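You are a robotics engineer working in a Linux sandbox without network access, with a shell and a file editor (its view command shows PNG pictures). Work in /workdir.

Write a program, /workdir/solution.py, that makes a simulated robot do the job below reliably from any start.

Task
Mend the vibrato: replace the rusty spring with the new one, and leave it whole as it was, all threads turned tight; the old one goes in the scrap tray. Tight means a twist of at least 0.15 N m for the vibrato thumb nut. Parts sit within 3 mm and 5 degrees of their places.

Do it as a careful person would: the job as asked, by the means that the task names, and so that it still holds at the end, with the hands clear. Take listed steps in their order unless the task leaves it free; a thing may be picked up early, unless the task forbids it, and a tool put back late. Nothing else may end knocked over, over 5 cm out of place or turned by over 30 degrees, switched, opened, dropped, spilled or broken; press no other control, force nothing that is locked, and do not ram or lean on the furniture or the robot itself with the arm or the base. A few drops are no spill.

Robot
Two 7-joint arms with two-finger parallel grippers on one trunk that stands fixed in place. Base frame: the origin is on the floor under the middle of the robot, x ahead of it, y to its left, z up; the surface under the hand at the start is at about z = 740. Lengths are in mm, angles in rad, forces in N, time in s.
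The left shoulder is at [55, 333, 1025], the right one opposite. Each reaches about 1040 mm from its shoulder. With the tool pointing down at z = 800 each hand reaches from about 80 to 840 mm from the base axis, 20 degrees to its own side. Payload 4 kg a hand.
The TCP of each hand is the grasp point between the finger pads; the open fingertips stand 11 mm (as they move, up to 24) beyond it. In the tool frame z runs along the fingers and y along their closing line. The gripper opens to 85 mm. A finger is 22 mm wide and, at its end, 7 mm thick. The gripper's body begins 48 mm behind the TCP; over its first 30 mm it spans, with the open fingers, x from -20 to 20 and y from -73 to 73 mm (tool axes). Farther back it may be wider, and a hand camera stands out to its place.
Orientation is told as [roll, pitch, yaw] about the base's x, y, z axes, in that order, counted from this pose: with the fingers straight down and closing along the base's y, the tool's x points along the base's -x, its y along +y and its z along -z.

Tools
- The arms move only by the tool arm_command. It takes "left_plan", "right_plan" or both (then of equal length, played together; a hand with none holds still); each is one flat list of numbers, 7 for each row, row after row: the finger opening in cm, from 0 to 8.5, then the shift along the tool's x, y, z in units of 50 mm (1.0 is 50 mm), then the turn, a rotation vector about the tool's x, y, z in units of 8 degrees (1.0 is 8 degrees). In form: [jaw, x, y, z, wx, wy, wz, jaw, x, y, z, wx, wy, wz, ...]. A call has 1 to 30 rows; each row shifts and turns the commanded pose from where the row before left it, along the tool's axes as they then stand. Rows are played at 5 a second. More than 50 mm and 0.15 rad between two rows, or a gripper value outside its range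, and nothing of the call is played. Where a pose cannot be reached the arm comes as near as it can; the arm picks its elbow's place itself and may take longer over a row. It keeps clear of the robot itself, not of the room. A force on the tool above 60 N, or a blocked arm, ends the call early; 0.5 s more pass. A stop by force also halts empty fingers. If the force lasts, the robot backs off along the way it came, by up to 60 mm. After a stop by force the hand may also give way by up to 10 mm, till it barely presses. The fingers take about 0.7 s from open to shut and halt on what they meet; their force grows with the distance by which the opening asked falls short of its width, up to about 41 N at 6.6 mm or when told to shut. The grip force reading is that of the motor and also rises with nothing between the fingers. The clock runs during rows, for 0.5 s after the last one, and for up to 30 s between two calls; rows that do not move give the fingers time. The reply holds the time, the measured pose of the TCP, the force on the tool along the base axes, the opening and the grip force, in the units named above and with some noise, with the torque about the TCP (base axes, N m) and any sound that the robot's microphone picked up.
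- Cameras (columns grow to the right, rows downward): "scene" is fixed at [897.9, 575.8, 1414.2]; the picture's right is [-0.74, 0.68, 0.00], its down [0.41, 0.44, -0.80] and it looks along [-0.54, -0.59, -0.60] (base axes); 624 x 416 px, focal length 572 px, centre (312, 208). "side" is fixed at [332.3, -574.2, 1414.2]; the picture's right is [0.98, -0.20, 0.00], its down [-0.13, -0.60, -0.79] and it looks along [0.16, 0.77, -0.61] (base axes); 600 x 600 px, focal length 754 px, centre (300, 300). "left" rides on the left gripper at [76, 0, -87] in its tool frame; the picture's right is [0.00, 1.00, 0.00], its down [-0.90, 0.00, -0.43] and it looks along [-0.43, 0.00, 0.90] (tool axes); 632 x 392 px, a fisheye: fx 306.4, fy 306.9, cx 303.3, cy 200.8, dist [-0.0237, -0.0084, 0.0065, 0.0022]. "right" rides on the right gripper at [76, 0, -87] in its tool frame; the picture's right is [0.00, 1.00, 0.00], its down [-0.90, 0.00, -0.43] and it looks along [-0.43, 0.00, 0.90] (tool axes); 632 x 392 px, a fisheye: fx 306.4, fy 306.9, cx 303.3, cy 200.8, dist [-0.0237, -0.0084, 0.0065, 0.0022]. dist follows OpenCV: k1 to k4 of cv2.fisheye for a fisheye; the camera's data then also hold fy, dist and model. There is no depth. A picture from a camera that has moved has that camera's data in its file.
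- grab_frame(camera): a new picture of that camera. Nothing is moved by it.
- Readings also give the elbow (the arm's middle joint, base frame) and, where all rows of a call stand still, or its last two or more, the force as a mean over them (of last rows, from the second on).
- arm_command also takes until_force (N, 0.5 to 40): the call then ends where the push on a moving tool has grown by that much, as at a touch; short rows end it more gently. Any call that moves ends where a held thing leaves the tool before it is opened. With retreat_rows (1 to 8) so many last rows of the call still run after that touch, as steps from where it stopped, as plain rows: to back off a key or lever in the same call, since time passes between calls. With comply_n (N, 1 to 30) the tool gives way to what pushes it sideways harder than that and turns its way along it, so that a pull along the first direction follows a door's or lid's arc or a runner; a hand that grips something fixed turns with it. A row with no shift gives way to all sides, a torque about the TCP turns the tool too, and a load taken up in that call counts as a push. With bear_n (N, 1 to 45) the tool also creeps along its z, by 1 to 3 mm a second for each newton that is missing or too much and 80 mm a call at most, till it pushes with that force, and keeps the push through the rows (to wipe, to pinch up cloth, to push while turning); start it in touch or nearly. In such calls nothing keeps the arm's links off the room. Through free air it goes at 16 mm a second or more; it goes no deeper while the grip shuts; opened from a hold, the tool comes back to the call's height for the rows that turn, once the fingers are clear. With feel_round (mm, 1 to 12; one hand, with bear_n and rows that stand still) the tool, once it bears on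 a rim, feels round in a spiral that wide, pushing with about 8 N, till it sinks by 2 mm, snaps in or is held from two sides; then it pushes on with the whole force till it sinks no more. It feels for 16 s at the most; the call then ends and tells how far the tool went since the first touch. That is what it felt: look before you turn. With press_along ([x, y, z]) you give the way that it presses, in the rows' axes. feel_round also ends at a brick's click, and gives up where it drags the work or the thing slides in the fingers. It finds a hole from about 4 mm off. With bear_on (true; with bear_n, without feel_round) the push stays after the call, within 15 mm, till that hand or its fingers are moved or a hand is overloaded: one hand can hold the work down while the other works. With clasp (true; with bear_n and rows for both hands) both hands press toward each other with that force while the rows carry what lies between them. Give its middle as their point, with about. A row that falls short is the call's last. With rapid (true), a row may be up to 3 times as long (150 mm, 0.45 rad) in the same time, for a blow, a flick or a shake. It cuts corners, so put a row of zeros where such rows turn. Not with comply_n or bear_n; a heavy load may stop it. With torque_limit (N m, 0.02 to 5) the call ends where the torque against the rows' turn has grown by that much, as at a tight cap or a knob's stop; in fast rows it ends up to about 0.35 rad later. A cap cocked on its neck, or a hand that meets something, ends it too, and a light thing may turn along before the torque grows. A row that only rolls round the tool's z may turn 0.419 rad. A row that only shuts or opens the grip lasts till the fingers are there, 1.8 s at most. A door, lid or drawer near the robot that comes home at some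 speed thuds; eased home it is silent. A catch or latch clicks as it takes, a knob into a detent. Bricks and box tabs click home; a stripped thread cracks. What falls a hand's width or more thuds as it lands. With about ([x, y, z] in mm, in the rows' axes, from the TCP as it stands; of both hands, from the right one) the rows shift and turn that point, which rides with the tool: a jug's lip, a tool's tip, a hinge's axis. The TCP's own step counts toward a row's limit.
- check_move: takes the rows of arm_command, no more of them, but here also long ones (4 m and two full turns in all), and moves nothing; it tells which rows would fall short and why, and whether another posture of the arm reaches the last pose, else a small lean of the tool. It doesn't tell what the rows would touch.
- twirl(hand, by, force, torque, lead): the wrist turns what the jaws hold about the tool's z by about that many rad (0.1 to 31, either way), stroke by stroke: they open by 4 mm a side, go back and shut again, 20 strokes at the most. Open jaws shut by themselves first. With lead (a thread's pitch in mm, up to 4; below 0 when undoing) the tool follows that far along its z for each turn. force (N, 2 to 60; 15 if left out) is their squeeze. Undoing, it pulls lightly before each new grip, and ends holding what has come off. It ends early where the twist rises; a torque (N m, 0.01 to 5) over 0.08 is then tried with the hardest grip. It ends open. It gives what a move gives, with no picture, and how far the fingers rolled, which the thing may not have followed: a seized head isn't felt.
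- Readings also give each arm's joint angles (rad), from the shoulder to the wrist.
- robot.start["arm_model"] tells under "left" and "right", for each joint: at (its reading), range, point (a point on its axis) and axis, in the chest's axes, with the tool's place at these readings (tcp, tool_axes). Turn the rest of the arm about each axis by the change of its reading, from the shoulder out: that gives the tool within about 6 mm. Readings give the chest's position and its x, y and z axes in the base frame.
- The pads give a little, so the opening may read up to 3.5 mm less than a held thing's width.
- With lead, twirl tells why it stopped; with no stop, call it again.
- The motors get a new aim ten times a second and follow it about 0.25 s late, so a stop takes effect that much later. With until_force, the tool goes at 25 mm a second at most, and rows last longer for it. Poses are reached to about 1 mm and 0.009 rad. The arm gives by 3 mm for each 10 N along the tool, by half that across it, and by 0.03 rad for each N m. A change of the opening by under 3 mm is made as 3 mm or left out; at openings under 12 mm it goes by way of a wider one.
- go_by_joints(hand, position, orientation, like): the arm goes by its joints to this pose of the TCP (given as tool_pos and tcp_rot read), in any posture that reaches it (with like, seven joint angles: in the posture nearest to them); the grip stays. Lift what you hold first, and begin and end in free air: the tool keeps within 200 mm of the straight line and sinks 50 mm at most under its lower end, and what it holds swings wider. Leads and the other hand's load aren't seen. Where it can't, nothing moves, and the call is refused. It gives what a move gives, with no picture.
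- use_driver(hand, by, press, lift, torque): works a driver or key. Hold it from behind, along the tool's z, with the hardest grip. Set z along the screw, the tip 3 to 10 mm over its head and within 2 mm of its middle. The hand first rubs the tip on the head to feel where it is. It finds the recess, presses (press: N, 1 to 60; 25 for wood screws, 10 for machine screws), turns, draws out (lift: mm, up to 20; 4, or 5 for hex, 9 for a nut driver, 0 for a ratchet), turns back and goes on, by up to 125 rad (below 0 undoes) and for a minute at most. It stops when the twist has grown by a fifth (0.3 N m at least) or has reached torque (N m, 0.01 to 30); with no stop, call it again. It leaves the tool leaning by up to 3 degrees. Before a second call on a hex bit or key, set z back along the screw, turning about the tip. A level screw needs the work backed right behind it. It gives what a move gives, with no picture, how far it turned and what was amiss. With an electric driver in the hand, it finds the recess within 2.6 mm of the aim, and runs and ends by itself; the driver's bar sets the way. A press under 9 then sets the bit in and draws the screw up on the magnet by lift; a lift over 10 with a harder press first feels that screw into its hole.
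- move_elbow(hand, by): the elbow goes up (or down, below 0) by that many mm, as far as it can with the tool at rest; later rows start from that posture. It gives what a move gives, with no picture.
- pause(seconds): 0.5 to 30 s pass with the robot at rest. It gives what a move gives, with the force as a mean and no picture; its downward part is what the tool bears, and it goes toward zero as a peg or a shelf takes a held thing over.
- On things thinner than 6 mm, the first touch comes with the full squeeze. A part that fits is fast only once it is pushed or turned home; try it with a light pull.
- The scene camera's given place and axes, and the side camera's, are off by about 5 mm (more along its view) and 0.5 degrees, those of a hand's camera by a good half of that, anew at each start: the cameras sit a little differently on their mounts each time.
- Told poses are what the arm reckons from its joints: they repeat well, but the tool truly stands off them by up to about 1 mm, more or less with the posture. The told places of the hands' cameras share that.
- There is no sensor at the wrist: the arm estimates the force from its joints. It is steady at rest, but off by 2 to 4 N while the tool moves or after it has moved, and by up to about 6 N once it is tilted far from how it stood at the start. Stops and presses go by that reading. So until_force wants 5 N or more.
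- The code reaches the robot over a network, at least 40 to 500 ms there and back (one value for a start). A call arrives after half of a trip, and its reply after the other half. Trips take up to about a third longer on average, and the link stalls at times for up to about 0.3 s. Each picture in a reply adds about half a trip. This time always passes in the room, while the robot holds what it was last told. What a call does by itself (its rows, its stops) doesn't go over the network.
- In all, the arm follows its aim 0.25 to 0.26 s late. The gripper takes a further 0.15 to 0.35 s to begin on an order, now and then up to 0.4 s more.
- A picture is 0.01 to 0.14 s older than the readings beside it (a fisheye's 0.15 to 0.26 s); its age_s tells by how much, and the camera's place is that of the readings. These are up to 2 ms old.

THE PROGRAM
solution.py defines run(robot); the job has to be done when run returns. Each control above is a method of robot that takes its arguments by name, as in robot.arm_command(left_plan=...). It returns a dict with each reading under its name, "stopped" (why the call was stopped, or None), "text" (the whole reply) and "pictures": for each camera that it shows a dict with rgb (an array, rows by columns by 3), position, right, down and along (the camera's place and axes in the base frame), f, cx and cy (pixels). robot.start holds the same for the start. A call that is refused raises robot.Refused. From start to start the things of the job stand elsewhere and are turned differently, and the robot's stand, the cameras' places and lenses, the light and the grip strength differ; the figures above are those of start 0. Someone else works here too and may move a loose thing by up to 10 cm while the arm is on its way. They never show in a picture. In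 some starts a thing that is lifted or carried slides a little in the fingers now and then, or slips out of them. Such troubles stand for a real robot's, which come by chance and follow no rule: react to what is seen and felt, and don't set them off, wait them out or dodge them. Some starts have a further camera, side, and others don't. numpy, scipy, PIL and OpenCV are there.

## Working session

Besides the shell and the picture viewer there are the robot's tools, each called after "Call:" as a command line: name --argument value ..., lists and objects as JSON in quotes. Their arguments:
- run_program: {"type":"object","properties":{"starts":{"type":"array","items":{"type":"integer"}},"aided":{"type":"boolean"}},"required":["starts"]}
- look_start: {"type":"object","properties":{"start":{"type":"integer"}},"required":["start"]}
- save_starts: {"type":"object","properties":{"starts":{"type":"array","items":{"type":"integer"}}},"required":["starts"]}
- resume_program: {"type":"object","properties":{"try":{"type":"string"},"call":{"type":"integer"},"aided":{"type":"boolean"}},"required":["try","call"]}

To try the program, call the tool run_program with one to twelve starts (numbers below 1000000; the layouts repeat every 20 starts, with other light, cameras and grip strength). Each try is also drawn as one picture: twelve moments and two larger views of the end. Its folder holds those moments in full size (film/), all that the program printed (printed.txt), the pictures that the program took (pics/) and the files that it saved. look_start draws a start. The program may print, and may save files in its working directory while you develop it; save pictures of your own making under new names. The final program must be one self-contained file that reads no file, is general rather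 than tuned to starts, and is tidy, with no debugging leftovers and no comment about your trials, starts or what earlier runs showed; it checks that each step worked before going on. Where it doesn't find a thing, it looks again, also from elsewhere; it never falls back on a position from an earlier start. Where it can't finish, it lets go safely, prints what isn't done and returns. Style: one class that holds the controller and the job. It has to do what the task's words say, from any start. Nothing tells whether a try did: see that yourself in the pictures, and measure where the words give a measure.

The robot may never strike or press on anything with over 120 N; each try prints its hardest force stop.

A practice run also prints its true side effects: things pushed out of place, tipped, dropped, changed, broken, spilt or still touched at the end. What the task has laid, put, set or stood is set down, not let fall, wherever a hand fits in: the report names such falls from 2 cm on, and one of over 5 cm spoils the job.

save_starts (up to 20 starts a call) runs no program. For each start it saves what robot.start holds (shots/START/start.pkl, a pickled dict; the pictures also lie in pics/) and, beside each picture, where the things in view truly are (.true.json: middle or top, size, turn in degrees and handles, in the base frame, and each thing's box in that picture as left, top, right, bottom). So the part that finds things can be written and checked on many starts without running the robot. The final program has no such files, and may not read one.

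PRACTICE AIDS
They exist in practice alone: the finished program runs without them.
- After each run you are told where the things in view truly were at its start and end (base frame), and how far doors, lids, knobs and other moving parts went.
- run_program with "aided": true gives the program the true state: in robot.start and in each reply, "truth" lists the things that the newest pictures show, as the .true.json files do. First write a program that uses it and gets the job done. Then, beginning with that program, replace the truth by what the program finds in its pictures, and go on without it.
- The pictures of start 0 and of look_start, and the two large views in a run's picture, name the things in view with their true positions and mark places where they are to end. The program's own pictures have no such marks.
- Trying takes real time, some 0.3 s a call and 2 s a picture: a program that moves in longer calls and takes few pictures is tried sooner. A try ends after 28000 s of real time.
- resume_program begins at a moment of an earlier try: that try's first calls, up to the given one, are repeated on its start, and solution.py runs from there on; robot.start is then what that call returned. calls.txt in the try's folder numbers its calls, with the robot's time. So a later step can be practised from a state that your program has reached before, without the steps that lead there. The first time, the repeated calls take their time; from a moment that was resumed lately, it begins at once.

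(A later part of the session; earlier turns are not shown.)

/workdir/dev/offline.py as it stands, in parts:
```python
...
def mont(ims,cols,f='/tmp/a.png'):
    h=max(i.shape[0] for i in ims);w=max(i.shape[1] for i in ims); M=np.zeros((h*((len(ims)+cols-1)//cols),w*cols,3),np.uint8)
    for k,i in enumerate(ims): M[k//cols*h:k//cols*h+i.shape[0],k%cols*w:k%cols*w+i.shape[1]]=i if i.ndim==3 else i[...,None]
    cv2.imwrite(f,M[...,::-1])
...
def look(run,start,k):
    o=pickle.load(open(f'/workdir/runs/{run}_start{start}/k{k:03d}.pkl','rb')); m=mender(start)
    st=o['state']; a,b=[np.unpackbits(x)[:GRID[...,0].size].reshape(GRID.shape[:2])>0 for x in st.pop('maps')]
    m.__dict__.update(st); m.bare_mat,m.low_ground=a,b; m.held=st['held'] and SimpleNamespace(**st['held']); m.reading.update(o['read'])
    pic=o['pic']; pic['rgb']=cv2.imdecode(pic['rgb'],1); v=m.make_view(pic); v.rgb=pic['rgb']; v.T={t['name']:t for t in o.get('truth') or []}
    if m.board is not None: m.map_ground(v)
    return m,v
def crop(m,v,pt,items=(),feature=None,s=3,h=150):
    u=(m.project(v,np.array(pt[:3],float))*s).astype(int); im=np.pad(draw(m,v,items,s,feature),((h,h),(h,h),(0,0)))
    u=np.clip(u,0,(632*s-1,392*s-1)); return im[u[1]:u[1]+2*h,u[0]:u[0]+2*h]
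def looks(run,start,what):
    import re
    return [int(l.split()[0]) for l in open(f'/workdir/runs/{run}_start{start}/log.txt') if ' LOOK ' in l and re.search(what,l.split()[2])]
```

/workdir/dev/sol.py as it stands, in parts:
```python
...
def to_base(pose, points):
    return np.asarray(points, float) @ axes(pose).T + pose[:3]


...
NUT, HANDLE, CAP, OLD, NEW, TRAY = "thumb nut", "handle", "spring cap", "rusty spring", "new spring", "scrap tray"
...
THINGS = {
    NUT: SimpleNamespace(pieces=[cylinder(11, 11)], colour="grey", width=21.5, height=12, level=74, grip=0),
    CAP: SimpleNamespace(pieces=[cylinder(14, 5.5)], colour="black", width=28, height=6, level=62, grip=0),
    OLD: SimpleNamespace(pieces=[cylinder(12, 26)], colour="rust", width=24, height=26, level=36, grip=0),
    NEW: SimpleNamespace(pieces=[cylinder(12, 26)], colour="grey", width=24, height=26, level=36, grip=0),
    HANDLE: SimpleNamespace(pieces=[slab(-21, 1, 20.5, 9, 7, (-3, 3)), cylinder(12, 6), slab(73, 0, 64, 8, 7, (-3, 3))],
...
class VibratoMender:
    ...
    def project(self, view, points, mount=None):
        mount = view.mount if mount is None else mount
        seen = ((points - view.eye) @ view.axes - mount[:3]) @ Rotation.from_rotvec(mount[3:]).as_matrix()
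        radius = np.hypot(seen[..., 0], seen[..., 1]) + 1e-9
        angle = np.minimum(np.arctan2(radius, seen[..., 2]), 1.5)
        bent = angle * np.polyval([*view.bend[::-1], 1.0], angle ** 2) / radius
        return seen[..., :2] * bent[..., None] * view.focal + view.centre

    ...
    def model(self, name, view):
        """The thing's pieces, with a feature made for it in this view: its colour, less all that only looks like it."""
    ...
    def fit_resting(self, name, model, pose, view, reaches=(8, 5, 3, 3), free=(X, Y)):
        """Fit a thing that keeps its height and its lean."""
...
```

```bash
cd /workdir; sed -n 800,1200p dev/sol.py
```

```text
        if len(rows) > 25:
            way = over - start
            frames = [start + way * i / 25 for i in range(26)]
            rows = [[self.jaw["right"] / 10, *((b - a)[:3] @ axes(a) @ TOOL_AXES / 50),
                     *(Rotation.from_matrix((axes(a) @ TOOL_AXES).T @ axes(b) @ TOOL_AXES).as_rotvec() / np.radians(8))]
                    for a, b in zip(frames, frames[1:])]
        rows += self.rows(over, goal, self.jaw["right"], 45)[:5]
        reply = self.robot.check_move(right_plan=[float(value) for row in rows for value in row])
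        return "short" not in reply["text"]

    def close_on(self, name, pose, width=None, yaw=0.0, pitch=0.0):
        """Shut the fingers on a part that is believed to have this pose. Tells whether they found it."""
        width = THINGS[name].width if width is None else width
        self.move(jaw=width - 8, loaded=True)
        if abs(self.reading["right_grip_width"] - width) > 2.5:
            self.move(jaw=width + 16, loaded=True)
            return False
        offset = to_own(self.measured(), pose[:3]) * (1, 0, 1)
        self.held = SimpleNamespace(name=name, width=width, offset=offset, yaw=yaw, pitch=pitch)
        self.loose.pop(name, None)
        return True

    def let_go(self):
        name, pose = self.held.name, self.held_pose(self.measured())
        jaw, self.held = self.held.width + 13, None
        self.move(jaw=jaw, loaded=True, wait=1)
        return name, pose

    def pick_up(self, name):
        """One try at a loose part: find it, look again from close by, grasp it and lift it."""
        pose = self.find(name)
        plan = self.plan_grasp(name, pose)
        self.travel(raised(plan.hand, THINGS[name].height / 2 + 22), plan.jaw)
        view = self.look()
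        near, share = self.fit_resting(name, self.model(name, view), pose, view)
        if share < 0.45 or apart(near, pose) > 5:
            raise InterruptedError(f"the {name} is not where it was a moment ago")
        hand = self.unwound(plan.hand)
        hand[:2] += (shifted(near, THINGS[name].grip) - shifted(pose, THINGS[name].grip))[:2]
        hand[YAW] += wrap(near[YAW] - pose[YAW])
        self.move_fully(raised(hand, THINGS[name].height / 2 + 10))
        touch = self.lower(hand, step=2.5, expected=hand[Z] + 0.5)
        if (touch is not None and touch > hand[Z] + 3) or not self.close_on(name, near, plan.width, plan.yaw, plan.pitch):
            self.move(raised(self.aim["right"], 40))
            raise InterruptedError(f"the fingers missed the {name}")
        self.move_fully(raised(self.aim["right"], 12), step=6)

    def fetch(self, name):
        """Take a loose part so that it sits upright in the hand, standing it up first if need be."""
        for _ in range(6):
            self.pick_up(name)
            if name == OLD or (abs(self.held.pitch) < 0.12 and not self.held.yaw):
                return
            self.park()
        raise RuntimeError(f"the {name} would not stand up")

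    def free_spot(self, held):
        """A pose of the hand at which this part rests on bare mat, as nearly upright as the wrist allows."""
        goal = 0.0 if abs(held.pitch) < 1.2 else np.copysign(QUARTER, held.pitch)
        tilt = 0.0 if abs(held.pitch) < 0.12 or held.yaw else np.clip(goal - held.pitch, -MAX_TILT, MAX_TILT)
        part = to_base(make_pose(held.offset, held.yaw, held.pitch), self.body(held.name))
        fingers = hand_points(held.width + 14)
        room = CELL * cv2.distanceTransform(self.bare_mat.astype(np.uint8), cv2.DIST_L2, 5)
        spots = GRID[::4, ::4][room[::4, ::4] > 22]
        boxes, here = self.obstacles(but=held.name, margin=22), self.aim["right"]
        options = []
        for yaw in self.site[YAW] + QUARTER * np.arange(4):
            level = make_pose((0, 0, 0), yaw, tilt)
            lowest = min(to_base(level, part)[:, Z].min(), to_base(level, fingers)[:, Z].min())
            shift = to_base(level, held.offset + (THINGS[held.name].grip * np.cos(held.yaw), 0, 0))
            spin = abs(self.unwound(make_pose(here[:3], yaw, tilt))[YAW] - here[YAW])
            spin += 2 * abs(wrap(yaw + held.yaw - self.site[YAW])) if held.name == HANDLE else 0
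            options += [(apart(spot, here) + 40 * spin, make_pose((*(spot - shift[:2]), self.site[Z] - lowest), yaw, tilt))
                        for spot in spots]
        asked = 0
        for _, hand in sorted(options, key=lambda option: option[0]):
            if room[self.cells(to_base(hand, part))].min() < 10 or not self.reachable(raised(hand, 90)):
                continue
            if self.gap(to_base(raised(hand, 1.5), np.vstack([fingers, part])), boxes) < 7:
                continue
            if not tilt:
                return hand
            asked += 1
            if asked % 15 == 1 and self.arm_can_reach(hand):
                return hand
        raise RuntimeError(f"there is no free place for the {held.name}")

    def set_down(self, hand):
        """Lower the held part until it touches, near this pose of the hand, and let go."""
        self.travel(raised(hand, 12))
        hand = self.unwound(hand)
        touch = self.lower(raised(hand, -18), step=2, expected=hand[Z] + 0.5)
        if touch is None or touch > hand[Z] + 9:
            self.move(raised(hand, 40))
            self.bare_mat[np.linalg.norm(GRID - hand[:2], axis=-1) < 30] = False
            raise InterruptedError("there is something in the way")
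        name, pose = self.let_go()
        self.loose[name] = pose
        self.nut_axis = axes(pose)[:, 2] if name == NUT and abs(pose[PITCH]) > 1.2 else None
        self.move_fully(raised(self.aim["right"], 35))

    def park(self):
        self.set_down(self.free_spot(self.held))

    def scrap(self):
        """Set the rusty spring down in the middle of the tray."""
        tray = self.find(TRAY)
        part = to_base(self.held_pose(np.zeros(6)), self.body(OLD))
        hands = []
        for yaw in tray[YAW] + QUARTER * np.arange(4):
            level = make_pose((0, 0, 0), yaw, self.aim["right"][PITCH])
            hand = make_pose(tray[:3] - to_base(level, self.held.offset), yaw, level[PITCH])
            hand[Z] = tray[Z] - TRAY_RIM / 2 + TRAY_FLOOR - to_base(level, part)[:, Z].min()
            gap = self.gap(to_base(raised(hand, 1), hand_points(38)), self.obstacles())
            if self.reachable(raised(hand, 40)):
                hands.append((min(gap, 8) - abs(self.unwound(hand)[YAW] - self.aim["right"][YAW]), hand))
        if not hands:
            raise RuntimeError("the tray is out of reach")
        hand = max(hands, key=lambda option: option[0])[1]
        self.travel(raised(hand, TRAY_RIM + 5))
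        view = self.look()
        near, share = self.fit_resting(TRAY, self.model(TRAY, view), tray, view)
        if share < 0.45 or apart(near, tray) > 6:
            raise InterruptedError("the tray is not where it was a moment ago")
        self.set_down(hand)
        self.check_scrapped()

    def check_scrapped(self):
        tray, spring = self.find(TRAY), None
        view = self.look()
        for pose, _ in self.detect(OLD, view):
            if (np.abs(to_own(tray, pose[:3]))[:2] < (45, 33)).all():
                spring = self.loose[OLD] = pose
        if spring is None and (np.abs(to_own(tray, self.find(OLD)[:3]))[:2] > (45, 33)).any():
            raise InterruptedError("the rusty spring is not in the tray")

    # ------------------------------------------------------- the left hand

    def left_hand_away(self):
        if self.rest is not None:
            self.move(raised(self.aim["left"], -8), hand="left")
            self.move(self.aim["left"] + np.r_[axes(self.rest) @ (45, 0, 0), 0, 0, 0], hand="left")
            self.move(self.aim["left"] + np.r_[axes(self.rest) @ (40, 0, 120), 0, 0, 0], hand="left")
            self.rest = None
        elif self.site is None:
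            self.move(make_pose(LEFT_STANDBY, self.aim["left"][YAW]), 0, hand="left")
            self.reading.update(self.robot.go_by_joints(hand="left", position=list(LEFT_STANDBY),
                                                        orientation=[0, 0, QUARTER], like=LEFT_POSTURE))
            self.aim["left"] = self.measured("left")

    def set_rest(self):
        """Bring the shut left fingers just under the tail of the handle."""
        self.left_hand_away()
        rest = shifted(shifted(self.site, 137, 0, THINGS[HANDLE].level - 1.5, pitch=REST_PITCH), 11, 0, 10)
        rest[YAW] = self.aim["left"][YAW] + wrap(rest[YAW] - self.aim["left"][YAW])
        for back, up in ((70, 110), (40, -10), (0, -10)):
            self.move_fully(rest + np.r_[axes(self.site) @ (back, 0, up), 0, 0, 0], 0, hand="left")
        self.rest = self.site.copy()
        self.move(rest, hand="left", step=2.5, wait=1)

    # ------------------------------------------------------ work at the stud

    def hand_for(self, name, yaw=None):
        """The hand's pose when it grasps a part on the stud."""
        yaw = self.site[YAW] if yaw is None else yaw
        return self.unwound(self.grasp_pose(name, self.on_stud(name), yaw, 0.0, THINGS[name].height / 2 - 1))

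    def stroke_yaw(self, sense):
        """The yaw over the stud from which the wrist can make a whole stroke in this sense."""
        hand = make_pose(self.site[:3], self.aim["right"][YAW])
        return hand[YAW] - sense * STROKE / 2 - self.wrist_angle(hand)

    def hover_over_stud(self, hand_pose, jaw=None):
        """Hover over the pose that hand_pose() gives until the vibrato is seen to stand still."""
        for _ in range(5):
            hand = hand_pose()
            lowest = to_base(hand, self.right_hand_points(self.jaw["right"] if jaw is None else jaw))[:, Z].min()
            self.travel(raised(hand, self.site[Z] + STUD_TOP + 14 - lowest), jaw)
            if self.check_vibrato() < 2.5:
                return self.unwound(hand_pose())
        raise RuntimeError("the vibrato does not stand still")

    def take_off(self, name):
        hand = self.hover_over_stud(lambda: self.hand_for(name), THINGS[name].width + 14)
        touch = self.lower(hand, step=4, expected=hand[Z] + 0.5)
        if (touch is not None and touch > hand[Z] + 3) or not self.close_on(name, self.on_stud(name)):
            self.move(raised(hand, 50))
            self.loose[name] = self.on_stud(name)
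            self.stack.remove(name)
            raise InterruptedError(f"the {name} is not on the stud")
        self.stack.remove(name)
        self.lift_off_stud(hand)

    def lift_off_stud(self, hand):
        try:
            clear = STUD_TOP + 7 - THINGS[self.held.name].level
            self.move_fully(raised(hand, clear), step=4)
        except InterruptedError:
            for name in self.loose:
                if name != TRAY and apart(self.loose[name], self.site) < 4:
                    self.stack.append(name)
            self.loose = {name: pose for name, pose in self.loose.items() if name not in self.stack}
            raise

    def nut_is_free(self, hand):
        """Pull lightly: a nut that is still on its thread holds the hand back."""
        before = self.measured()[Z]
        for lift in (2.5, 6.0):
            self.move(raised(hand, lift), wait=2, loaded=True)
            if self.measured()[Z] - before < 0.85 * lift - 0.2:
                self.move(hand, loaded=True)
                return False
        return True

    def turn_nut(self, hand, sense):
        """One stroke with the nut in the fingers, following its thread. Gives the hand's new pose."""
        end = hand + (0, 0, sense * PITCH_OF_THREAD * STROKE / (2 * np.pi), sense * STROKE, 0, 0)
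        self.nut_rise = np.clip(self.nut_rise + end[Z] - hand[Z], 0, STUD_TOP - THINGS[NUT].level)
        self.move_fully(end, loaded=True)
        return end

    def grasp_nut_anew(self, hand, sense):
        """Let go, turn back by a stroke and grasp again. Gives the hand's new pose."""
        self.let_go()
        hand = hand - (0, 0, 0, sense * STROKE, 0, 0)
        self.move_fully(hand)
        if not self.close_on(NUT, raised(hand, 4 - finger_reach(THINGS[NUT].width))):
            raise InterruptedError("the nut is not between the fingers")
        return hand

    def unscrew(self):
        hand = self.hover_over_stud(lambda: self.hand_for(NUT, self.stroke_yaw(1)), THINGS[NUT].width + 14)
        hand = raised(hand, self.nut_rise)
        self.lower(hand, step=4, expected=hand[Z] + 0.5)
        if not self.close_on(NUT, raised(hand, 4 - finger_reach(THINGS[NUT].width))):
            self.move(raised(hand, 50))
            self.loose[NUT] = self.on_stud(NUT)
            self.stack.remove(NUT)
            raise InterruptedError("the nut is not on the stud")
        for _ in range(16):
            hand = self.turn_nut(hand, 1)
            if self.nut_is_free(hand):
                self.stack.remove(NUT)
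                return
            hand = self.grasp_nut_anew(hand, 1)
        raise RuntimeError("the nut does not come off")

    def check_grasp(self):
        """Look at the part in the fingers; set it down again if it has slid or sits off the middle."""
        name, view = self.held.name, self.look()
        pose = self.held_pose(self.measured())
        seen, share = self.fit_resting(name, self.model(name, view), pose, view, (10, 6, 3, 3), (X,))
        slide = to_own(pose, seen[:3])[X]
        if share > 0.5 and (abs(slide) > 1.5 or abs(self.held.offset[X] + THINGS[name].grip + slide) > 2):
            self.park()
            raise InterruptedError(f"the {name} has slid in the fingers")

    def seat_pose(self, yaw):
        """The hand's pose when the part that it holds is home on the stud."""
        home = self.on_stud(self.held.name)
        home[YAW] = yaw
        return shifted(home, *-self.held.offset)

    def put_on(self):
        """Slip the held part over the stud, feeling round for the hole if it does not sink."""
        self.check_grasp()
        home = self.hover_over_stud(lambda: self.seat_pose(self.site[YAW]))
        entry = STUD_TOP - THINGS[self.held.name].level + 3
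        for x, y in ((0, 0), (1.3, 0), (-1.3, 0), (0, 1.3), (0, -1.3)):
            hand = shifted(home, x, y)
            self.move_fully(raised(hand, entry), step=4)
            touch = self.lower(raised(hand, -4), expected=hand[Z])
            if touch is None or touch < hand[Z] + 1.8:
                self.stack.append(self.let_go()[0])
                self.move_fully(raised(hand, entry + 8))
                return
            if touch < hand[Z] + entry - 8:
                entry = min(entry, touch - hand[Z] + 3)
        self.lift_off_stud(home)
        self.park()
        raise InterruptedError("the part would not go home")

    def start_nut(self):
        """Set the nut on the stud and turn it until it has taken the thread. Gives the hand's pose."""
        self.check_grasp()
        home = self.hover_over_stud(lambda: self.seat_pose(self.stroke_yaw(-1)))
        entry = STUD_TOP - THINGS[NUT].level
        for x, y in ((0, 0), (0, 0), (1.2, 0), (-1.2, 0)):
            hand = shifted(home, x, y)
            self.move_fully(raised(hand, entry + 5), step=4)
            touch = self.lower(raised(hand, entry - 6), step=1.0, expected=hand[Z] + entry - 1)
            if touch is None:
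                break
            hand[Z] = touch - 1
            self.stack.append(NUT)
            self.nut_rise = entry
            hand = self.turn_nut(hand, -1)
            if not self.nut_is_free(hand):
                return hand
            self.stack.remove(NUT)
        self.move_fully(raised(self.aim["right"], 12))
        self.park()
        raise InterruptedError("the nut would not take the thread")

    def screw_on(self):
        hand = self.start_nut()
        hand[:2] = self.site[:2]
        for _ in range(2):
            hand = self.turn_nut(self.grasp_nut_anew(hand, -1), -1)
        self.let_go()
        self.move(raised(hand, 30))

    def tighten(self):
        """Turn the nut until the twist is reached and it turns no further, then make sure that it is down."""
        hand = self.hover_over_stud(lambda: self.hand_for(NUT, self.stroke_yaw(-1)), THINGS[NUT].width + 12)
        self.lower(raised(hand, self.nut_rise + 0.5), step=4)
        for _ in range(8):
            self.reading.update(self.robot.twirl(hand="right", by=18.0, force=20, lead=PITCH_OF_THREAD, torque=TWIST))
            self.aim["right"], self.jaw["right"] = self.measured(), self.reading["right_grip_width"]
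            tight = "torque asked for" in (self.reading["stopped"] or "")
            if tight and abs(self.reading["fingers rolled"]) < 0.15:
                break
        else:
            raise RuntimeError("the nut does not come tight")
        self.move_fully(make_pose(raised(self.aim["right"], 30)[:3], self.aim["right"][YAW]))
        proud = self.measure_nut_top() - self.site[Z] - THINGS[NUT].level - THINGS[NUT].height
        if proud > 2:
            raise RuntimeError(f"the nut is tight but stands {proud:.0f} mm too high")

    # ------------------------------------------------------------- the job

    def get_hold_of(self, name):
        if self.held and name in self.stack:
            self.let_go()
        if self.held:
            return
        if name not in self.stack:
            self.fetch(name)
        elif name == NUT:
            self.unscrew()
        else:
            self.take_off(name)

    def bring(self, name, deliver):
        self.get_hold_of(name)
        deliver()

    def insist(self, step, *arguments):
        """Take a step, and take it again whenever something comes between."""
        for _ in range(8):
            try:
                return step(*arguments)
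            except InterruptedError as trouble:
                print(f"Trying again: {trouble}.")
        raise RuntimeError("too many tries went wrong")

    def prepare(self):
        self.take_stock()
        self.hover_over_stud(lambda: self.hand_for(NUT), 36)
        self.set_rest()

    def withdraw(self):
        """Put down whatever is still held and take both hands clear."""
        try:
            if self.held and self.held.name not in self.stack:
                self.insist(lambda: self.held and self.park())
        except RuntimeError as trouble:
            print(f"Could not lay the part aside: {trouble}.")
        if self.held:
            self.let_go()
        if self.site is not None:
            self.move(raised(self.aim["right"], max(0, self.site[Z] + 170 - self.aim["right"][Z])))
            self.left_hand_away()

    def run(self):
        steps = [("find the vibrato", self.find_vibrato),
                 ("take stock and support the handle", self.prepare),
                 ("take off the thumb nut", self.bring, NUT, self.park),
                 ("take off the handle", self.bring, HANDLE, self.park),
                 ("take off the spring cap", self.bring, CAP, self.park),
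                 ("put the rusty spring in the scrap tray", self.bring, OLD, self.scrap),
                 ("put on the new spring", self.bring, NEW, self.put_on),
                 ("put the spring cap back", self.bring, CAP, self.put_on),
                 ("put the handle back", self.bring, HANDLE, self.put_on),
                 ("screw the thumb nut on", self.bring, NUT, self.screw_on),
                 ("tighten the thumb nut", self.tighten)]
        try:
            while steps:
                self.insist(*steps[0][1:])
                steps.pop(0)
            print("The vibrato is mended.")
        except (RuntimeError, self.robot.Refused) as trouble:
            print(f"Stopped: {trouble}. Not done: {'; '.join(step[0] for step in steps)}.")
        self.withdraw()


def run(robot):
    VibratoMender(robot).run()
```

```bash
cd /workdir; cat dev/harness.py; cat dev/lg.py; cat dev/offline.py; cat dev/mk.sh dev/ed.py
```

```text
# ======================= practice harness (logging only) =======================
import sys, pickle, time, traceback
np.set_printoptions(precision=2, suppress=True, linewidth=250)
_TN = {'vibrato thumb nut': 'nut', 'vibrato handle': 'handle', 'spring cap': 'cap', 'rusty spring': 'old', 'spring': 'new', 'red scrap dish': 'tray', 'spring vibrato': 'vib'}
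_log = open('log.txt', 'w', buffering=1)
def L(*a): print(*a, file=_log)
def _P(p): return None if p is None else '[%s | %s]' % (' '.join('%.1f' % x for x in p[:3]), ' '.join('%.1f' % x for x in np.degrees(p[3:6])))
class _Spy:
    def __init__(s, r): s.r = r; s.start = r.start; s.Refused = r.Refused; s.n = 0; s.m = None; s.truth = {}
    def __getattr__(s, name):
        def call(**k):
            f = sys._getframe(1); chain = []
            while f and len(chain) < 3:
                n = f.f_code.co_name
                if n not in ('move', 'move_fully', 'call', 'wrapped', '<lambda>', 'insist', 'bring', 'run', '<module>'): chain.append(n)
                f = f.f_back
            try: o = getattr(s.r, name)(**k)
            except Exception as e: L('REFUSED', name, str(e)[:300]); raise
            s.n += 1
            if name == 'check_move': L(s.n, 'check_move', o['text'][:300].replace('\n', ' / ')); return o
            h = 'left' if 'left_plan' in k or k.get('hand') == 'left' else 'right'
            if name == 'grab_frame':
                tr = [t for t in o.get('truth') or [] if t['name'] in _TN]
                s.truth.update({t['name']: t for t in tr})
                L(s.n, 'LOOK', '<'.join(chain), ' '.join('%s%s y%d t%d' % (_TN[t['name']], [int(x) for x in t['centre']], t['yaw'], t['tilt']) for t in tr))
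                if s.m.held:
                    for t in tr:
                        if _TN[t['name']] == {NUT: 'nut', CAP: 'cap', HANDLE: 'handle', OLD: 'old', NEW: 'new'}[s.m.held.name]:
                            L('   > inhand', _TN[t['name']], to_own(s.m.measured(), t['centre']) - s.m.held.offset - (48 * np.cos(s.m.held.yaw) * (s.m.held.name == HANDLE), 0, 0), 'tilt', t['tilt'])
                m = s.m; pic = dict(o['pictures']['right']); pic['rgb'] = cv2.imencode('.png', pic['rgb'])[1]
                st = {a: b for a, b in m.__dict__.items() if a not in ('robot', 'reading', 'wall_distance', 'bare_mat', 'low_ground')}
                st['held'] = None if m.held is None else dict(vars(m.held))
                st['maps'] = [np.packbits(m.bare_mat), np.packbits(m.low_ground)]
                pickle.dump(dict(pic=pic, truth=o.get('truth'), read={a: b for a, b in {**m.reading, **o}.items() if a not in ('pictures', 'truth', 'arm_model')}, state=st), open('k%03d.pkl' % s.n, 'wb'))
                return o
            L(s.n, 't%.0f' % o['clock'], '<'.join(chain), h[0], name[:3], _P(np.r_[o[h + '_tool_pos'], o[h + '_tcp_rot'][::-1]]), 'F', o[h + '_wrist_force'], 'w', o[h + '_grip_width'], 'q7', o[h + '_joint angles'][6],
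              'STOP ' + o['stopped'][:110] if o.get('stopped') else '', 'SHORT' if 'out of reach' in o['text'] else '', o.get('heard', ''), o.get('fingers rolled', ''))
            if name == 'go_by_joints': L('   joints', o[h + '_joint angles'])
            return o
        return call
def _watch(name, show):
    f = getattr(VibratoMender, name)
    def wrapped(self, *a, **k):
        try: r = f(self, *a, **k)
        except (InterruptedError, RuntimeError) as e:
            if not getattr(e, 'seen', 0): L('!!', type(e).__name__, name, e); e.seen = 1
            raise
        t = show(self, a, r)
        if t: L('   >', name, t)
        return r
    setattr(VibratoMender, name, wrapped)
def _fr(s, a, r):
    return None if sys._getframe(2).f_code.co_name in ('detect', '<listcomp>') else '%s %s -> %s %.2f' % (a[0], _P(a[2]), _P(r[0]), r[1])
_watch('detect', lambda s, a, r: a[0] + ' ' + ' '.join('%s %.2f' % (_P(p), q) for p, q in r))
_watch('fit_resting', _fr)
_watch('fit', lambda s, a, r: None if sys._getframe(2).f_code.co_name == 'fit_resting' else '%s %.2f mount %s' % (_P(r[0]), r[1], _P(s.mount)))
_watch('plan_grasp', lambda s, a, r: '%s cost %.1f jaw %.0f yaw %.2f pitch %.2f' % (_P(r.hand), r.cost, r.jaw, r.yaw, r.pitch))
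_watch('free_spot', lambda s, a, r: _P(r))
_watch('lower', lambda s, a, r: 'goal %s touch %s' % (_P(a[0]), r))
_watch('close_on', lambda s, a, r: '%s %s' % (r, s.held and s.held.offset))
_watch('insist', lambda s, a, r: 'DONE %s' % [getattr(x, '__name__', x) for x in a])
_watch('bring', lambda s, a, r: None)
for _n in ('tighten', 'prepare', 'find_vibrato'): _watch(_n, lambda s, a, r: None)


def run(robot):
    spy = _Spy(robot); spy.m = m = VibratoMender(spy)
    try: m.run()
    except Exception:
        L(traceback.format_exc()); print('crash')
    L('END', m.reading['clock'], 'cpu', time.process_time())
#!/usr/bin/env python
"""lg.py run start [from_call] [to_call] [parts,comma] [v]  : compact log"""
import sys,re
run,start=sys.argv[1:3]; a=int(sys.argv[3]) if len(sys.argv)>3 else 0; b=int(sys.argv[4]) if len(sys.argv)>4 else 9999
parts=sys.argv[5].split(',') if len(sys.argv)>5 else []; verbose=len(sys.argv)>6
n=0
for l in open(f'/workdir/runs/{run}_start{start}/log.txt'):
    l=l.rstrip(); m=re.match(r'(\d+) ',l)
    if m: n=int(m[1])
    if not a<=n<=b: continue
    l=re.sub(r'<_run\w*|<get_hold_of|look<|look_at<','',l)
    l=re.sub(r'stopped in row \d+ \((\w+) hand\): ','',l); l=re.sub(r'the force on the tool changed.*','touch',l)
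    l=l.replace(' r arm ',' ').replace(' 0.0 0.0]',']').replace(', ',',')
    if ' LOOK ' in l:
        l=' '.join(l.split()[:3])+' '+' '.join(x for p in parts for x in re.findall(p+r'\[\S*\] y\S+ t\d+',l))
    elif m and not verbose:
        if not('STOP' in l or 'SHORT' in l or 'thud' in l or 'check_move' in l): continue
        l=re.sub(r' F \[.*?\]','',l)
    elif not verbose and re.match(r'   > (lower|close_on \w+ \[)',l): continue
    l=re.sub(r' mount.*','',l) if not verbose else l
    print(re.sub(r'(?<=\S) +',' ',l)[:210])
import sys,pickle,glob,time,numpy as np,cv2
sys.path.insert(0,'/workdir/dev')
import sol
from sol import *
np.set_printoptions(precision=2,suppress=True,linewidth=170)
class R: pass
def mender(start=0):
    r=R(); r.start=pickle.load(open(f'/workdir/shots/{start%20}/start.pkl','rb')); return VibratoMender(r)
def loadview(m,f):
    o=pickle.load(open(f,'rb')); m.reading.update(o['read']); m.jaw={h:m.reading[h+'_grip_width'] for h in('left','right')}; m.aim={h:m.measured(h) for h in m.aim}
    v=m.make_view(o['pic']); v.rgb=o['pic']['rgb']; v.T={t['name']:t for t in o.get('truth') or []}; return v
def draw(m,v,items,s=2,feature=None):
    im=v.rgb.copy() if feature is None else np.dstack([np.nan_to_num(v.features[feature]*2.5,nan=c) for c in(0,0,90)]).astype(np.uint8)
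    im[v.hidden]=im[v.hidden]*.6+np.array([0,0,90])*.4
    im=cv2.resize(im,None,fx=s,fy=s,interpolation=cv2.INTER_CUBIC)
    for pieces,pose in items:
        for p in pieces:
            for u in m.project(v,to_base(pose,outline(p,pose,v.eye)[0])): cv2.circle(im,(int((u[0]+.5)*s),int((u[1]+.5)*s)),1,(255,0,255),-1)
    return im
def mont(ims,cols,f='/tmp/a.png'):
    h=max(i.shape[0] for i in ims);w=max(i.shape[1] for i in ims); M=np.zeros((h*((len(ims)+cols-1)//cols),w*cols,3),np.uint8)
    for k,i in enumerate(ims): M[k//cols*h:k//cols*h+i.shape[0],k%cols*w:k%cols*w+i.shape[1]]=i if i.ndim==3 else i[...,None]
    cv2.imwrite(f,M[...,::-1])
def stock(s,extra=('v4',)):
    d=f'/workdir/runs/009_start{s}' if s else '/workdir/runs/005_start0'
    m=mender(s); vs=[loadview(m,f'{d}/v{i}.pkl') for i in range(4)]
    r=m.spot_vibrato(vs)
    m.site,share=m.fit(VIBRATO+NUT_IN_PLACE,r,vs,(X,Y,Z,YAW),(12,8,5,3,3),calibrate=True)
    level=753.
    m.mount[:3]+=(0,0,level-m.site[Z])@vs[0].axes; m.site[Z]=level
    m.site,share=m.fit(VIBRATO+NUT_IN_PLACE,m.site,vs,(X,Y,YAW),(3,3),calibrate=True)
    if s: vs+=[loadview(m,f'{d}/{e}.pkl') for e in extra]
    mat = np.any([m.plan_view(view, view.features["mat"], level) > 50 for view in vs], axis=0)
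    mat = cv2.morphologyEx(mat.astype(np.uint8), cv2.MORPH_OPEN, np.ones((5, 5), np.uint8))
    _, labels, stats, _ = cv2.connectedComponentsWithStats(mat)
    mat = GRID[labels == 1 + stats[1:, cv2.CC_STAT_AREA].argmax()]
    centre, size, angle = cv2.minAreaRect(mat.astype(np.float32))
    m.board = (*centre, np.radians(angle), size[0] / 2 + 4, size[1] / 2 + 4, level)
    for v in vs: m.map_ground(v)
    m.share=share; m.dir=d
    return m,vs
TN={NUT:'vibrato thumb nut',CAP:'spring cap',HANDLE:'vibrato handle',NEW:'spring',OLD:'rusty spring',TRAY:'red scrap dish'}
_m={}
def look(run,start,k):
    o=pickle.load(open(f'/workdir/runs/{run}_start{start}/k{k:03d}.pkl','rb')); m=mender(start)
    st=o['state']; a,b=[np.unpackbits(x)[:GRID[...,0].size].reshape(GRID.shape[:2])>0 for x in st.pop('maps')]
    m.__dict__.update(st); m.bare_mat,m.low_ground=a,b; m.held=st['held'] and SimpleNamespace(**st['held']); m.reading.update(o['read'])
    pic=o['pic']; pic['rgb']=cv2.imdecode(pic['rgb'],1); v=m.make_view(pic); v.rgb=pic['rgb']; v.T={t['name']:t for t in o.get('truth') or []}
    if m.board is not None: m.map_ground(v)
    return m,v
def crop(m,v,pt,items=(),feature=None,s=3,h=150):
    u=(m.project(v,np.array(pt[:3],float))*s).astype(int); im=np.pad(draw(m,v,items,s,feature),((h,h),(h,h),(0,0)))
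    u=np.clip(u,0,(632*s-1,392*s-1)); return im[u[1]:u[1]+2*h,u[0]:u[0]+2*h]
def looks(run,start,what):
    import re
    return [int(l.split()[0]) for l in open(f'/workdir/runs/{run}_start{start}/log.txt') if ' LOOK ' in l and re.search(what,l.split()[2])]
#!/bin/bash
cat /workdir/dev/sol.py /workdir/dev/harness.py > /workdir/solution.py; python -m py_compile /workdir/solution.py
class Ed:
    def __init__(s,f='/workdir/dev/sol.py'): s.f=f; s.s=open(f).read()
    def rep(s,a,b):
        assert s.s.count(a)==1,(s.s.count(a),a); s.s=s.s.replace(a,b)
    def method(s,name,text):
        """replace a whole method"""
        import re
        m=re.search(r'^(    @staticmethod\n)?    def '+name+r'\(.*?(?=^    (def |@|# ---)|^\S|\Z)',s.s,re.S|re.M); assert m,name
        tail='\n' if text else ''
        if s.s[m.end():].startswith('def '): tail='\n\n'
        s.s=s.s[:m.start()]+text.lstrip('\n')+tail+s.s[m.end():]
    def save(s): open(s.f,'w').write(s.s); compile(s.s,s.f,'exec')
```

```bash
cd /workdir; for s in 3 4 7 8 9; do echo == $s; grep -n '!!' runs/012_start$s/log.txt | head -20; done; python dev/lg.py 012 9 0 9999 cap | grep -n -B8 -A3 "not where it was" | head -60
```

```text
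== 3
274:!! InterruptedError bring the part would not go home
318:!! InterruptedError bring the spring cap is not where it was a moment ago
328:!! InterruptedError bring the spring cap is not where it was a moment ago
338:!! InterruptedError bring the spring cap is not where it was a moment ago
348:!! InterruptedError bring the spring cap is not where it was a moment ago
358:!! InterruptedError bring the spring cap is not where it was a moment ago
368:!! InterruptedError bring the spring cap is not where it was a moment ago
378:!! InterruptedError bring the spring cap is not where it was a moment ago
388:!! InterruptedError bring the spring cap is not where it was a moment ago
389:!! RuntimeError insist too many tries went wrong
== 4
135:!! InterruptedError bring the right hand did not get where it was sent
138:!! InterruptedError bring the right hand did not get where it was sent
247:!! InterruptedError bring the spring cap is not where it was a moment ago
257:!! InterruptedError bring the spring cap is not where it was a moment ago
267:!! InterruptedError bring the spring cap is not where it was a moment ago
277:!! InterruptedError bring the spring cap is not where it was a moment ago
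287:!! InterruptedError bring the spring cap is not where it was a moment ago
297:!! InterruptedError bring the spring cap is not where it was a moment ago
307:!! InterruptedError bring the spring cap is not where it was a moment ago
317:!! InterruptedError bring the spring cap is not where it was a moment ago
318:!! RuntimeError insist too many tries went wrong
== 7
257:!! InterruptedError bring the part would not go home
310:!! InterruptedError bring the part would not go home
354:!! InterruptedError bring the spring cap is not where it was a moment ago
364:!! InterruptedError bring the spring cap is not where it was a moment ago
374:!! InterruptedError bring the spring cap is not where it was a moment ago
384:!! InterruptedError bring the spring cap is not where it was a moment ago
394:!! InterruptedError bring the spring cap is not where it was a moment ago
462:!! RuntimeError bring the spring cap is nowhere to be seen
== 8
129:!! InterruptedError bring the right hand did not get where it was sent
132:!! InterruptedError bring the right hand did not get where it was sent
135:!! InterruptedError bring the right hand did not get where it was sent
138:!! InterruptedError bring the right hand did not get where it was sent
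206:!! InterruptedError bring the new spring is not where it was a moment ago
261:!! InterruptedError bring the spring cap is not where it was a moment ago
278:!! InterruptedError bring the spring cap is not where it was a moment ago
295:!! InterruptedError bring the spring cap is not where it was a moment ago
312:!! InterruptedError bring the spring cap is not where it was a moment ago
332:!! InterruptedError bring the spring cap is not where it was a moment ago
349:!! InterruptedError bring the spring cap is not where it was a moment ago
367:!! InterruptedError bring the spring cap is not where it was a moment ago
384:!! InterruptedError bring the spring cap is not where it was a moment ago
385:!! RuntimeError insist too many tries went wrong
== 9
216:!! InterruptedError bring the spring cap is not where it was a moment ago
226:!! InterruptedError bring the spring cap is not where it was a moment ago
236:!! InterruptedError bring the spring cap is not where it was a moment ago
246:!! InterruptedError bring the spring cap is not where it was a moment ago
256:!! InterruptedError bring the spring cap is not where it was a moment ago
266:!! InterruptedError bring the spring cap is not where it was a moment ago
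276:!! InterruptedError bring the spring cap is not where it was a moment ago
286:!! InterruptedError bring the spring cap is not where it was a moment ago
287:!! RuntimeError insist too many tries went wrong
58-   > fit [420.0 -42.2 753.0 | 89.6] 0.97
59-146 t280 lower<put_on [420.3 -42.3 821.8 | 89.7 -0.1 -0.1] w 23.5 q7 -2.501 STOP touch
60-   > insist DONE ['wrapped','new spring','put_on']
61-150 LOOK find cap[354,-112,756] y157 t0
62-   > detect spring cap [353.6 -111.1 756.0 | 0.0] 1.00
63-   > plan_grasp [353.6 -111.1 777.3 | 164.6] cost -5.2 jaw 42 yaw 0.00 pitch 0.00
64-153 LOOK pick_up<fetch cap[354,-112,756] y157 t0
65-   > fit_resting spring cap [353.6 -111.1 756.0 | 0.0] -> [354.5 -111.5 756.0 | 0.0] 0.00
66:!! InterruptedError bring the spring cap is not where it was a moment ago
67-156 LOOK find cap[354,-112,756] y157 t0
68-   > detect spring cap [354.2 -111.1 756.0 | 0.0] 1.00
69-   > plan_grasp [354.2 -111.1 777.3 | 164.6] cost -6.0 jaw 42 yaw 0.00 pitch 0.00
70-159 LOOK pick_up<fetch cap[354,-112,756] y157 t0
71-   > fit_resting spring cap [354.2 -111.1 756.0 | 0.0] -> [354.6 -111.4 756.0 | 0.0] 0.00
72:!! InterruptedError bring the spring cap is not where it was a moment ago
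73-162 LOOK find cap[354,-112,756] y157 t0
74-   > detect spring cap [354.4 -111.1 756.0 | 0.0] 1.00
75-   > plan_grasp [354.4 -111.1 777.3 | 164.6] cost -6.0 jaw 42 yaw 0.00 pitch 0.00
76-165 LOOK pick_up<fetch cap[354,-112,756] y157 t0
77-   > fit_resting spring cap [354.4 -111.1 756.0 | 0.0] -> [354.4 -111.2 756.0 | 0.0] 0.00
78:!! InterruptedError bring the spring cap is not where it was a moment ago
79-168 LOOK find cap[354,-112,756] y157 t0
80-   > detect spring cap [354.3 -111.2 756.0 | 0.0] 1.00
81-   > plan_grasp [354.3 -111.2 777.3 | 164.6] cost -6.0 jaw 42 yaw 0.00 pitch 0.00
82-171 LOOK pick_up<fetch cap[354,-112,756] y157 t0
83-   > fit_resting spring cap [354.3 -111.2 756.0 | 0.0] -> [354.5 -111.4 756.0 | 0.0] 0.00
84:!! InterruptedError bring the spring cap is not where it was a moment ago
85-174 LOOK find cap[354,-112,756] y157 t0
86-   > detect spring cap [354.2 -111.1 756.0 | 0.0] 1.00
87-   > plan_grasp [354.2 -111.1 777.3 | 164.6] cost -6.0 jaw 42 yaw 0.00 pitch 0.00
88-177 LOOK pick_up<fetch cap[354,-112,756] y157 t0
89-   > fit_resting spring cap [354.2 -111.1 756.0 | 0.0] -> [354.7 -111.6 756.0 | 0.0] 0.00
90:!! InterruptedError bring the spring cap is not where it was a moment ago
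91-180 LOOK find cap[354,-112,756] y157 t0
92-   > detect spring cap [354.2 -111.0 756.0 | 0.0] 1.00
93-   > plan_grasp [354.2 -111.0 777.3 | 164.6] cost -6.0 jaw 42 yaw 0.00 pitch 0.00
94-183 LOOK pick_up<fetch cap[354,-112,756] y157 t0
95-   > fit_resting spring cap [354.2 -111.0 756.0 | 0.0] -> [355.0 -111.5 756.0 | 0.0] 0.00
96:!! InterruptedError bring the spring cap is not where it was a moment ago
97-186 LOOK find cap[354,-112,756] y157 t0
98-   > detect spring cap [354.3 -110.9 756.0 | 0.0] 1.00
99-   > plan_grasp [354.3 -110.9 777.3 | 164.6] cost -6.0 jaw 42 yaw 0.00 pitch 0.00
100-189 LOOK pick_up<fetch cap[354,-112,756] y157 t0
101-   > fit_resting spring cap [354.3 -110.9 756.0 | 0.0] -> [354.5 -111.4 756.0 | 0.0] 0.00
102:!! InterruptedError bring the spring cap is not where it was a moment ago
103-192 LOOK find cap[354,-112,756] y157 t0
104-   > detect spring cap [354.2 -110.9 756.0 | 0.0] 1.00
105-   > plan_grasp [354.2 -110.9 777.3 | 164.6] cost -6.0 jaw 42 yaw 0.00 pitch 0.00
106-195 LOOK pick_up<fetch cap[354,-112,756] y157 t0
107-   > fit_resting spring cap [354.2 -110.9 756.0 | 0.0] -> [354.5 -111.4 756.0 | 0.0] 0.00
108:!! InterruptedError bring the spring cap is not where it was a moment ago
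109-!! RuntimeError insist too many tries went wrong
110-END 332.5 cpu 8.029052241
```

```bash
cd /workdir/dev; cat > t12.py <<'E'
from offline import *
ims=[]
for s in (9,3,4,7,8,1):
    ks=looks('012',s,'pick_up')
    for k in ks:
        m,v=look('012',s,k)
        if NEW in m.stack and CAP not in m.stack: break
    p=m.loose[CAP]; mod=m.model(CAP,v)
    near,share=m.fit_resting(CAP,mod,p,v)
    u=m.project(v,to_base(p,(8,0,3))).astype(int)
    print(s,k,share,'mat',v.mat_light,'rgb',v.rgb[u[1]-2:u[1]+3,u[0]-2:u[0]+3].mean((0,1)))
    ims+=[crop(m,v,p,[(THINGS[CAP].pieces,near)],s=2,h=150),crop(m,v,p,[(THINGS[CAP].pieces,near)],CAP,s=2,h=150)]
mont(ims,4)
E
python t12.py
```

```text
9 153 0.0 mat 404.3529 rgb [114.96 106.96 100.04]
3 226 0.0 mat 356.42532 rgb [98.88 92.52 89.24]
4 174 0.0 mat 333.755 rgb [109.48 106.24  97.88]
7 251 0.0 mat 312.80698 rgb [95.84 93.04 89.04]
8 181 0.0 mat 280.94888 rgb [80.8  77.44 72.16]
1 170 1.0 mat 440.4527 rgb [46.76 42.88 41.4 ]
```

View /tmp/a.png

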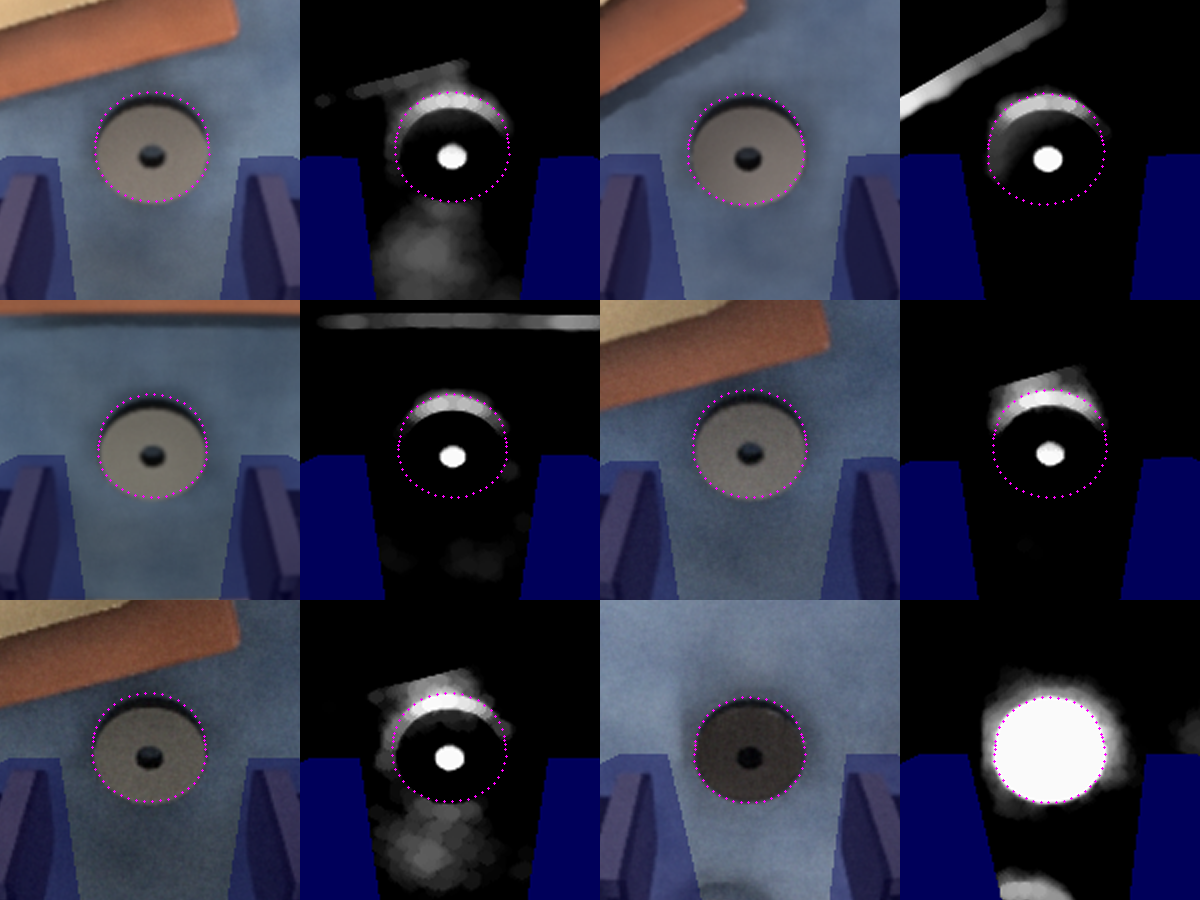

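```bash
cd /workdir; python dev/lg.py 012 4 124 146 handle v; echo; python dev/lg.py 012 8 120 142 handle v
```

```text
124 t253 close_on<take_off [420.2 106.1 822.9 | 89.3 0.1 -0.4] F [-1.3,-0.8,1.4] w 24.0 q7 3.014
   > close_on True [ 1.02 0. -20.83]
125 t256 lift_off_stud<take_off [420.2 106.4 874.6 | 89.3 0.1 -0.3] F [-0.1,-0.3,-2.3] w 24.0 q7 3.04
126 t257 travel<find [420.6 105.9 938.8 | 89.3 -0.1 -0.3] F [1.4,-1.1,-0.4] w 24.0 q7 3.061
127 t264 travel<find [464.4 -44.3 939.2 | -150.8 0.1 0.1] F [-0.7,-0.8,0.1] w 23.5 q7 -0.703
128 t268 travel<find [486.8 -119.3 939.1 | 89.4 0.1 -0.3] F [-1.1,0.2,0.9] w 23.2 q7 -2.358
129 LOOK find handle[401,-24,756] y179 t0
   > inhand old [-1.68 -0.11 0.73] tilt 0
   > detect scrap tray [485.2 -148.9 766.1 | 4.6] 1.00
130 t269 travel<scrap [485.6 -149.9 939.0 | 94.6 0.1 -0.3] F [1.4,-2.0,-1.6] w 23.2 q7 -2.217
131 t271 travel<scrap [485.9 -150.0 822.4 | 94.6 0.1 -0.3] F [0.5,-2.2,-0.2] w 23.2 q7 -2.323
132 LOOK scrap handle[401,-24,756] y179 t0
   > inhand old [-0.99 0. 0.43] tilt 0
   > fit_resting scrap tray [485.2 -148.9 766.1 | 4.6] -> [485.2 -147.3 766.1 | 4.5] 0.92
133 t272 travel<set_down<scrap [486.3 -150.3 803.0 | 94.6 0.1 -0.3] F [-1.4,-1.1,1.0] w 23.2 q7 -2.358
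134 t275 lower<set_down<scrap [486.4 -149.8 790.6 | 94.6 0.1 -0.3] F [-1.2,-0.4,0.0] w 23.2 q7 -2.367 STOP touch
   > lower goal [485.3 -150.0 772.9 | -265.4] touch 790.6
135 t277 let_go<set_down<scrap [486.5 -149.8 790.6 | 94.6 0.1 -0.3] F [-0.7,-0.6,-0.3] w 37.3 q7 -2.367
136 t278 set_down<scrap [485.6 -150.3 825.6 | 94.6 0.1 -0.3] F [1.2,-1.5,0.5] w 37.3 q7 -2.323
137 t279 travel<find [486.3 -150.2 938.3 | 94.6 0.1 -0.3] F [0.3,-0.8,-0.6] w 37.3 q7 -2.211
138 t280 travel<find [482.8 -119.1 937.8 | 94.6 0.1 -0.3] F [-0.2,-2.3,-0.5] w 60.5 q7 -2.288
139 LOOK find handle[401,-24,756] y179 t0
   > detect scrap tray [485.3 -148.9 766.1 | 4.4] 0.99
140 LOOK check_scrapped<scrap handle[401,-24,756] y179 t0
   > detect rusty spring [486.6 -148.9 770.1 | 0.0] 0.52
   > insist DONE ['wrapped','rusty spring','scrap']
141 t283 travel<find [529.2 -18.0 938.2 | 94.6 0.3 -0.2] F [0.7,-0.8,-0.5] w 60.5 q7 -2.37
142 t284 travel<find [529.0 -19.2 877.6 | 94.6 0.2 -0.3] F [0.5,-0.2,-1.4] w 60.5 q7 -2.395
143 LOOK find handle[401,-24,756] y179 t0
   > detect new spring [532.3 -47.7 766.1 | 0.0] 1.00
   > plan_grasp [532.3 -47.7 785.7 | 89.2] cost -5.9 jaw 38 yaw 0.00 pitch 0.00
144 t286 travel<pick_up<fetch [532.3 -47.9 878.0 | 89.4 0.1 -0.3] F [0.5,-0.8,-0.1] w 38.3 q7 -2.447
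145 t287 travel<pick_up<fetch [532.1 -47.9 820.2 | 89.5 0.2 -0.2] F [-0.3,-2.1,0.1] w 38.3 q7 -2.471
146 LOOK pick_up<fetch handle[401,-24,756] y179 t0
   > fit_resting new spring [532.3 -47.7 766.1 | 0.0] -> [533.1 -47.4 766.1 | 0.0] 1.00

120 t237 travel<hover_over_stud<take_off [422.0 5.6 869.6 | 90.5 0.1 0.1] F [-2.0,-0.9,-0.1] w 37.6 q7 3.033
121 LOOK check_vibrato<hover_over_stud handle[310,116,756] y-90 t0
   > fit [422.7 4.6 752.8 | 90.1] 0.97 mount [-0.0 -0.2 1.6 | 0.2 -0.1 0.1]
122 t240 lower<take_off [422.4 5.0 821.5 | 90.4 0.1 0.0] F [0.2,0.0,0.4] w 37.6 q7 3.007
   > lower goal [422.7 4.6 821.4 | 90.1] touch None
123 t242 close_on<take_off [422.2 4.9 821.5 | 90.4 0.1 0.0] F [0.1,-0.1,0.5] w 23.9 q7 3.005
   > close_on True [ -0.27 -0. -19.74]
124 t245 lift_off_stud<take_off [422.3 5.2 874.0 | 90.5 0.1 0.0] F [-0.5,-0.6,-1.0] w 23.9 q7 3.035
125 t246 travel<find [421.7 5.3 938.9 | 90.4 0.0 0.1] F [0.1,0.2,-0.1] w 23.9 q7 3.065
126 t253 travel<find [400.2 -146.1 938.6 | -147.7] F [0.8,-0.3,-0.5] w 23.9 q7 -0.485
127 t254 travel<find [396.3 -166.8 939.1 | -179.5 -0.1 0.0] F [-0.2,0.3,-0.4] w 23.9 q7 -0.885
128 LOOK find handle[310,116,756] y-90 t0
   > inhand old [-0.47 0.21 -0.36] tilt 1
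   > detect scrap tray [427.5 -166.6 765.8 | 1.9] 0.96
129 t256 travel<scrap [427.4 -165.3 938.2 | -178.1 0.3 -0.1] F [-0.1,-0.2,-0.7] w 23.9 q7 -0.845
130 t257 travel<scrap [427.3 -166.1 820.6 | -178.0 0.1 0.0] F [-0.1,-0.2,-0.4] w 23.9 q7 -1.021
131 LOOK scrap handle[310,116,756] y-90 t0
   > inhand old [-0.36 0.92 0.14] tilt 0
   > fit_resting scrap tray [427.5 -166.6 765.8 | 1.9] -> [425.8 -166.8 765.8 | 1.8] 0.97
132 t258 travel<set_down<scrap [427.5 -166.5 800.9 | -178.0 0.1 -0.1] F [0.5,-1.1,-0.2] w 23.9 q7 -1.051
133 t261 lower<set_down<scrap [427.6 -166.6 789.6 | -178.0 0.1 0.0] F [0.7,0.2,0.5] w 23.9 q7 -1.082 STOP touch
   > lower goal [427.2 -166.6 771.5 | -178.1] touch 789.6
134 t262 let_go<set_down<scrap [427.7 -166.6 789.6 | -178.0 0.1 0.0] F [0.7,0.4,-0.1] w 36.9 q7 -1.082
135 t263 set_down<scrap [427.6 -166.3 824.4 | -178.0 0.3 -0.1] F [-0.5,-0.2,-0.9] w 36.9 q7 -1.019
136 t264 travel<find [427.6 -166.4 937.8 | -178.0 0.2 -0.1] F [0.7,0.2,-1.0] w 36.9 q7 -0.848
137 t266 travel<find [397.8 -167.1 937.4 | -178.0 0.2 -0.1] F [1.0,-1.0,-0.5] w 60.0 q7 -0.862
138 LOOK find handle[310,116,756] y-90 t0
   > detect scrap tray [427.5 -166.5 765.8 | 1.9] 0.96
139 LOOK check_scrapped<scrap handle[310,116,756] y-90 t0
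   > detect rusty spring [428.8 -166.3 769.8 | 0.0] 0.83 [222.8 364.5 751.8 | 27.7 90.0 0.0] 0.45
   > insist DONE ['wrapped','rusty spring','scrap']
140 t268 travel<find [504.3 -231.7 938.0 | -178.0 0.1 -0.2] F [-0.7,-0.1,-0.6] w 60.0 q7 -0.648
141 t269 travel<find [504.4 -230.5 877.7 | -178.0 0.1 -0.1] F [-0.3,-0.6,0.7] w 60.0 q7 -0.707
142 LOOK find handle[310,116,756] y-90 t0
   > detect new spring [533.7 -230.8 765.8 | 0.0] 0.98
   > plan_grasp [533.7 -230.8 785.4 | 180.1] cost -6.0 jaw 38 yaw 0.00 pitch 0.00
```

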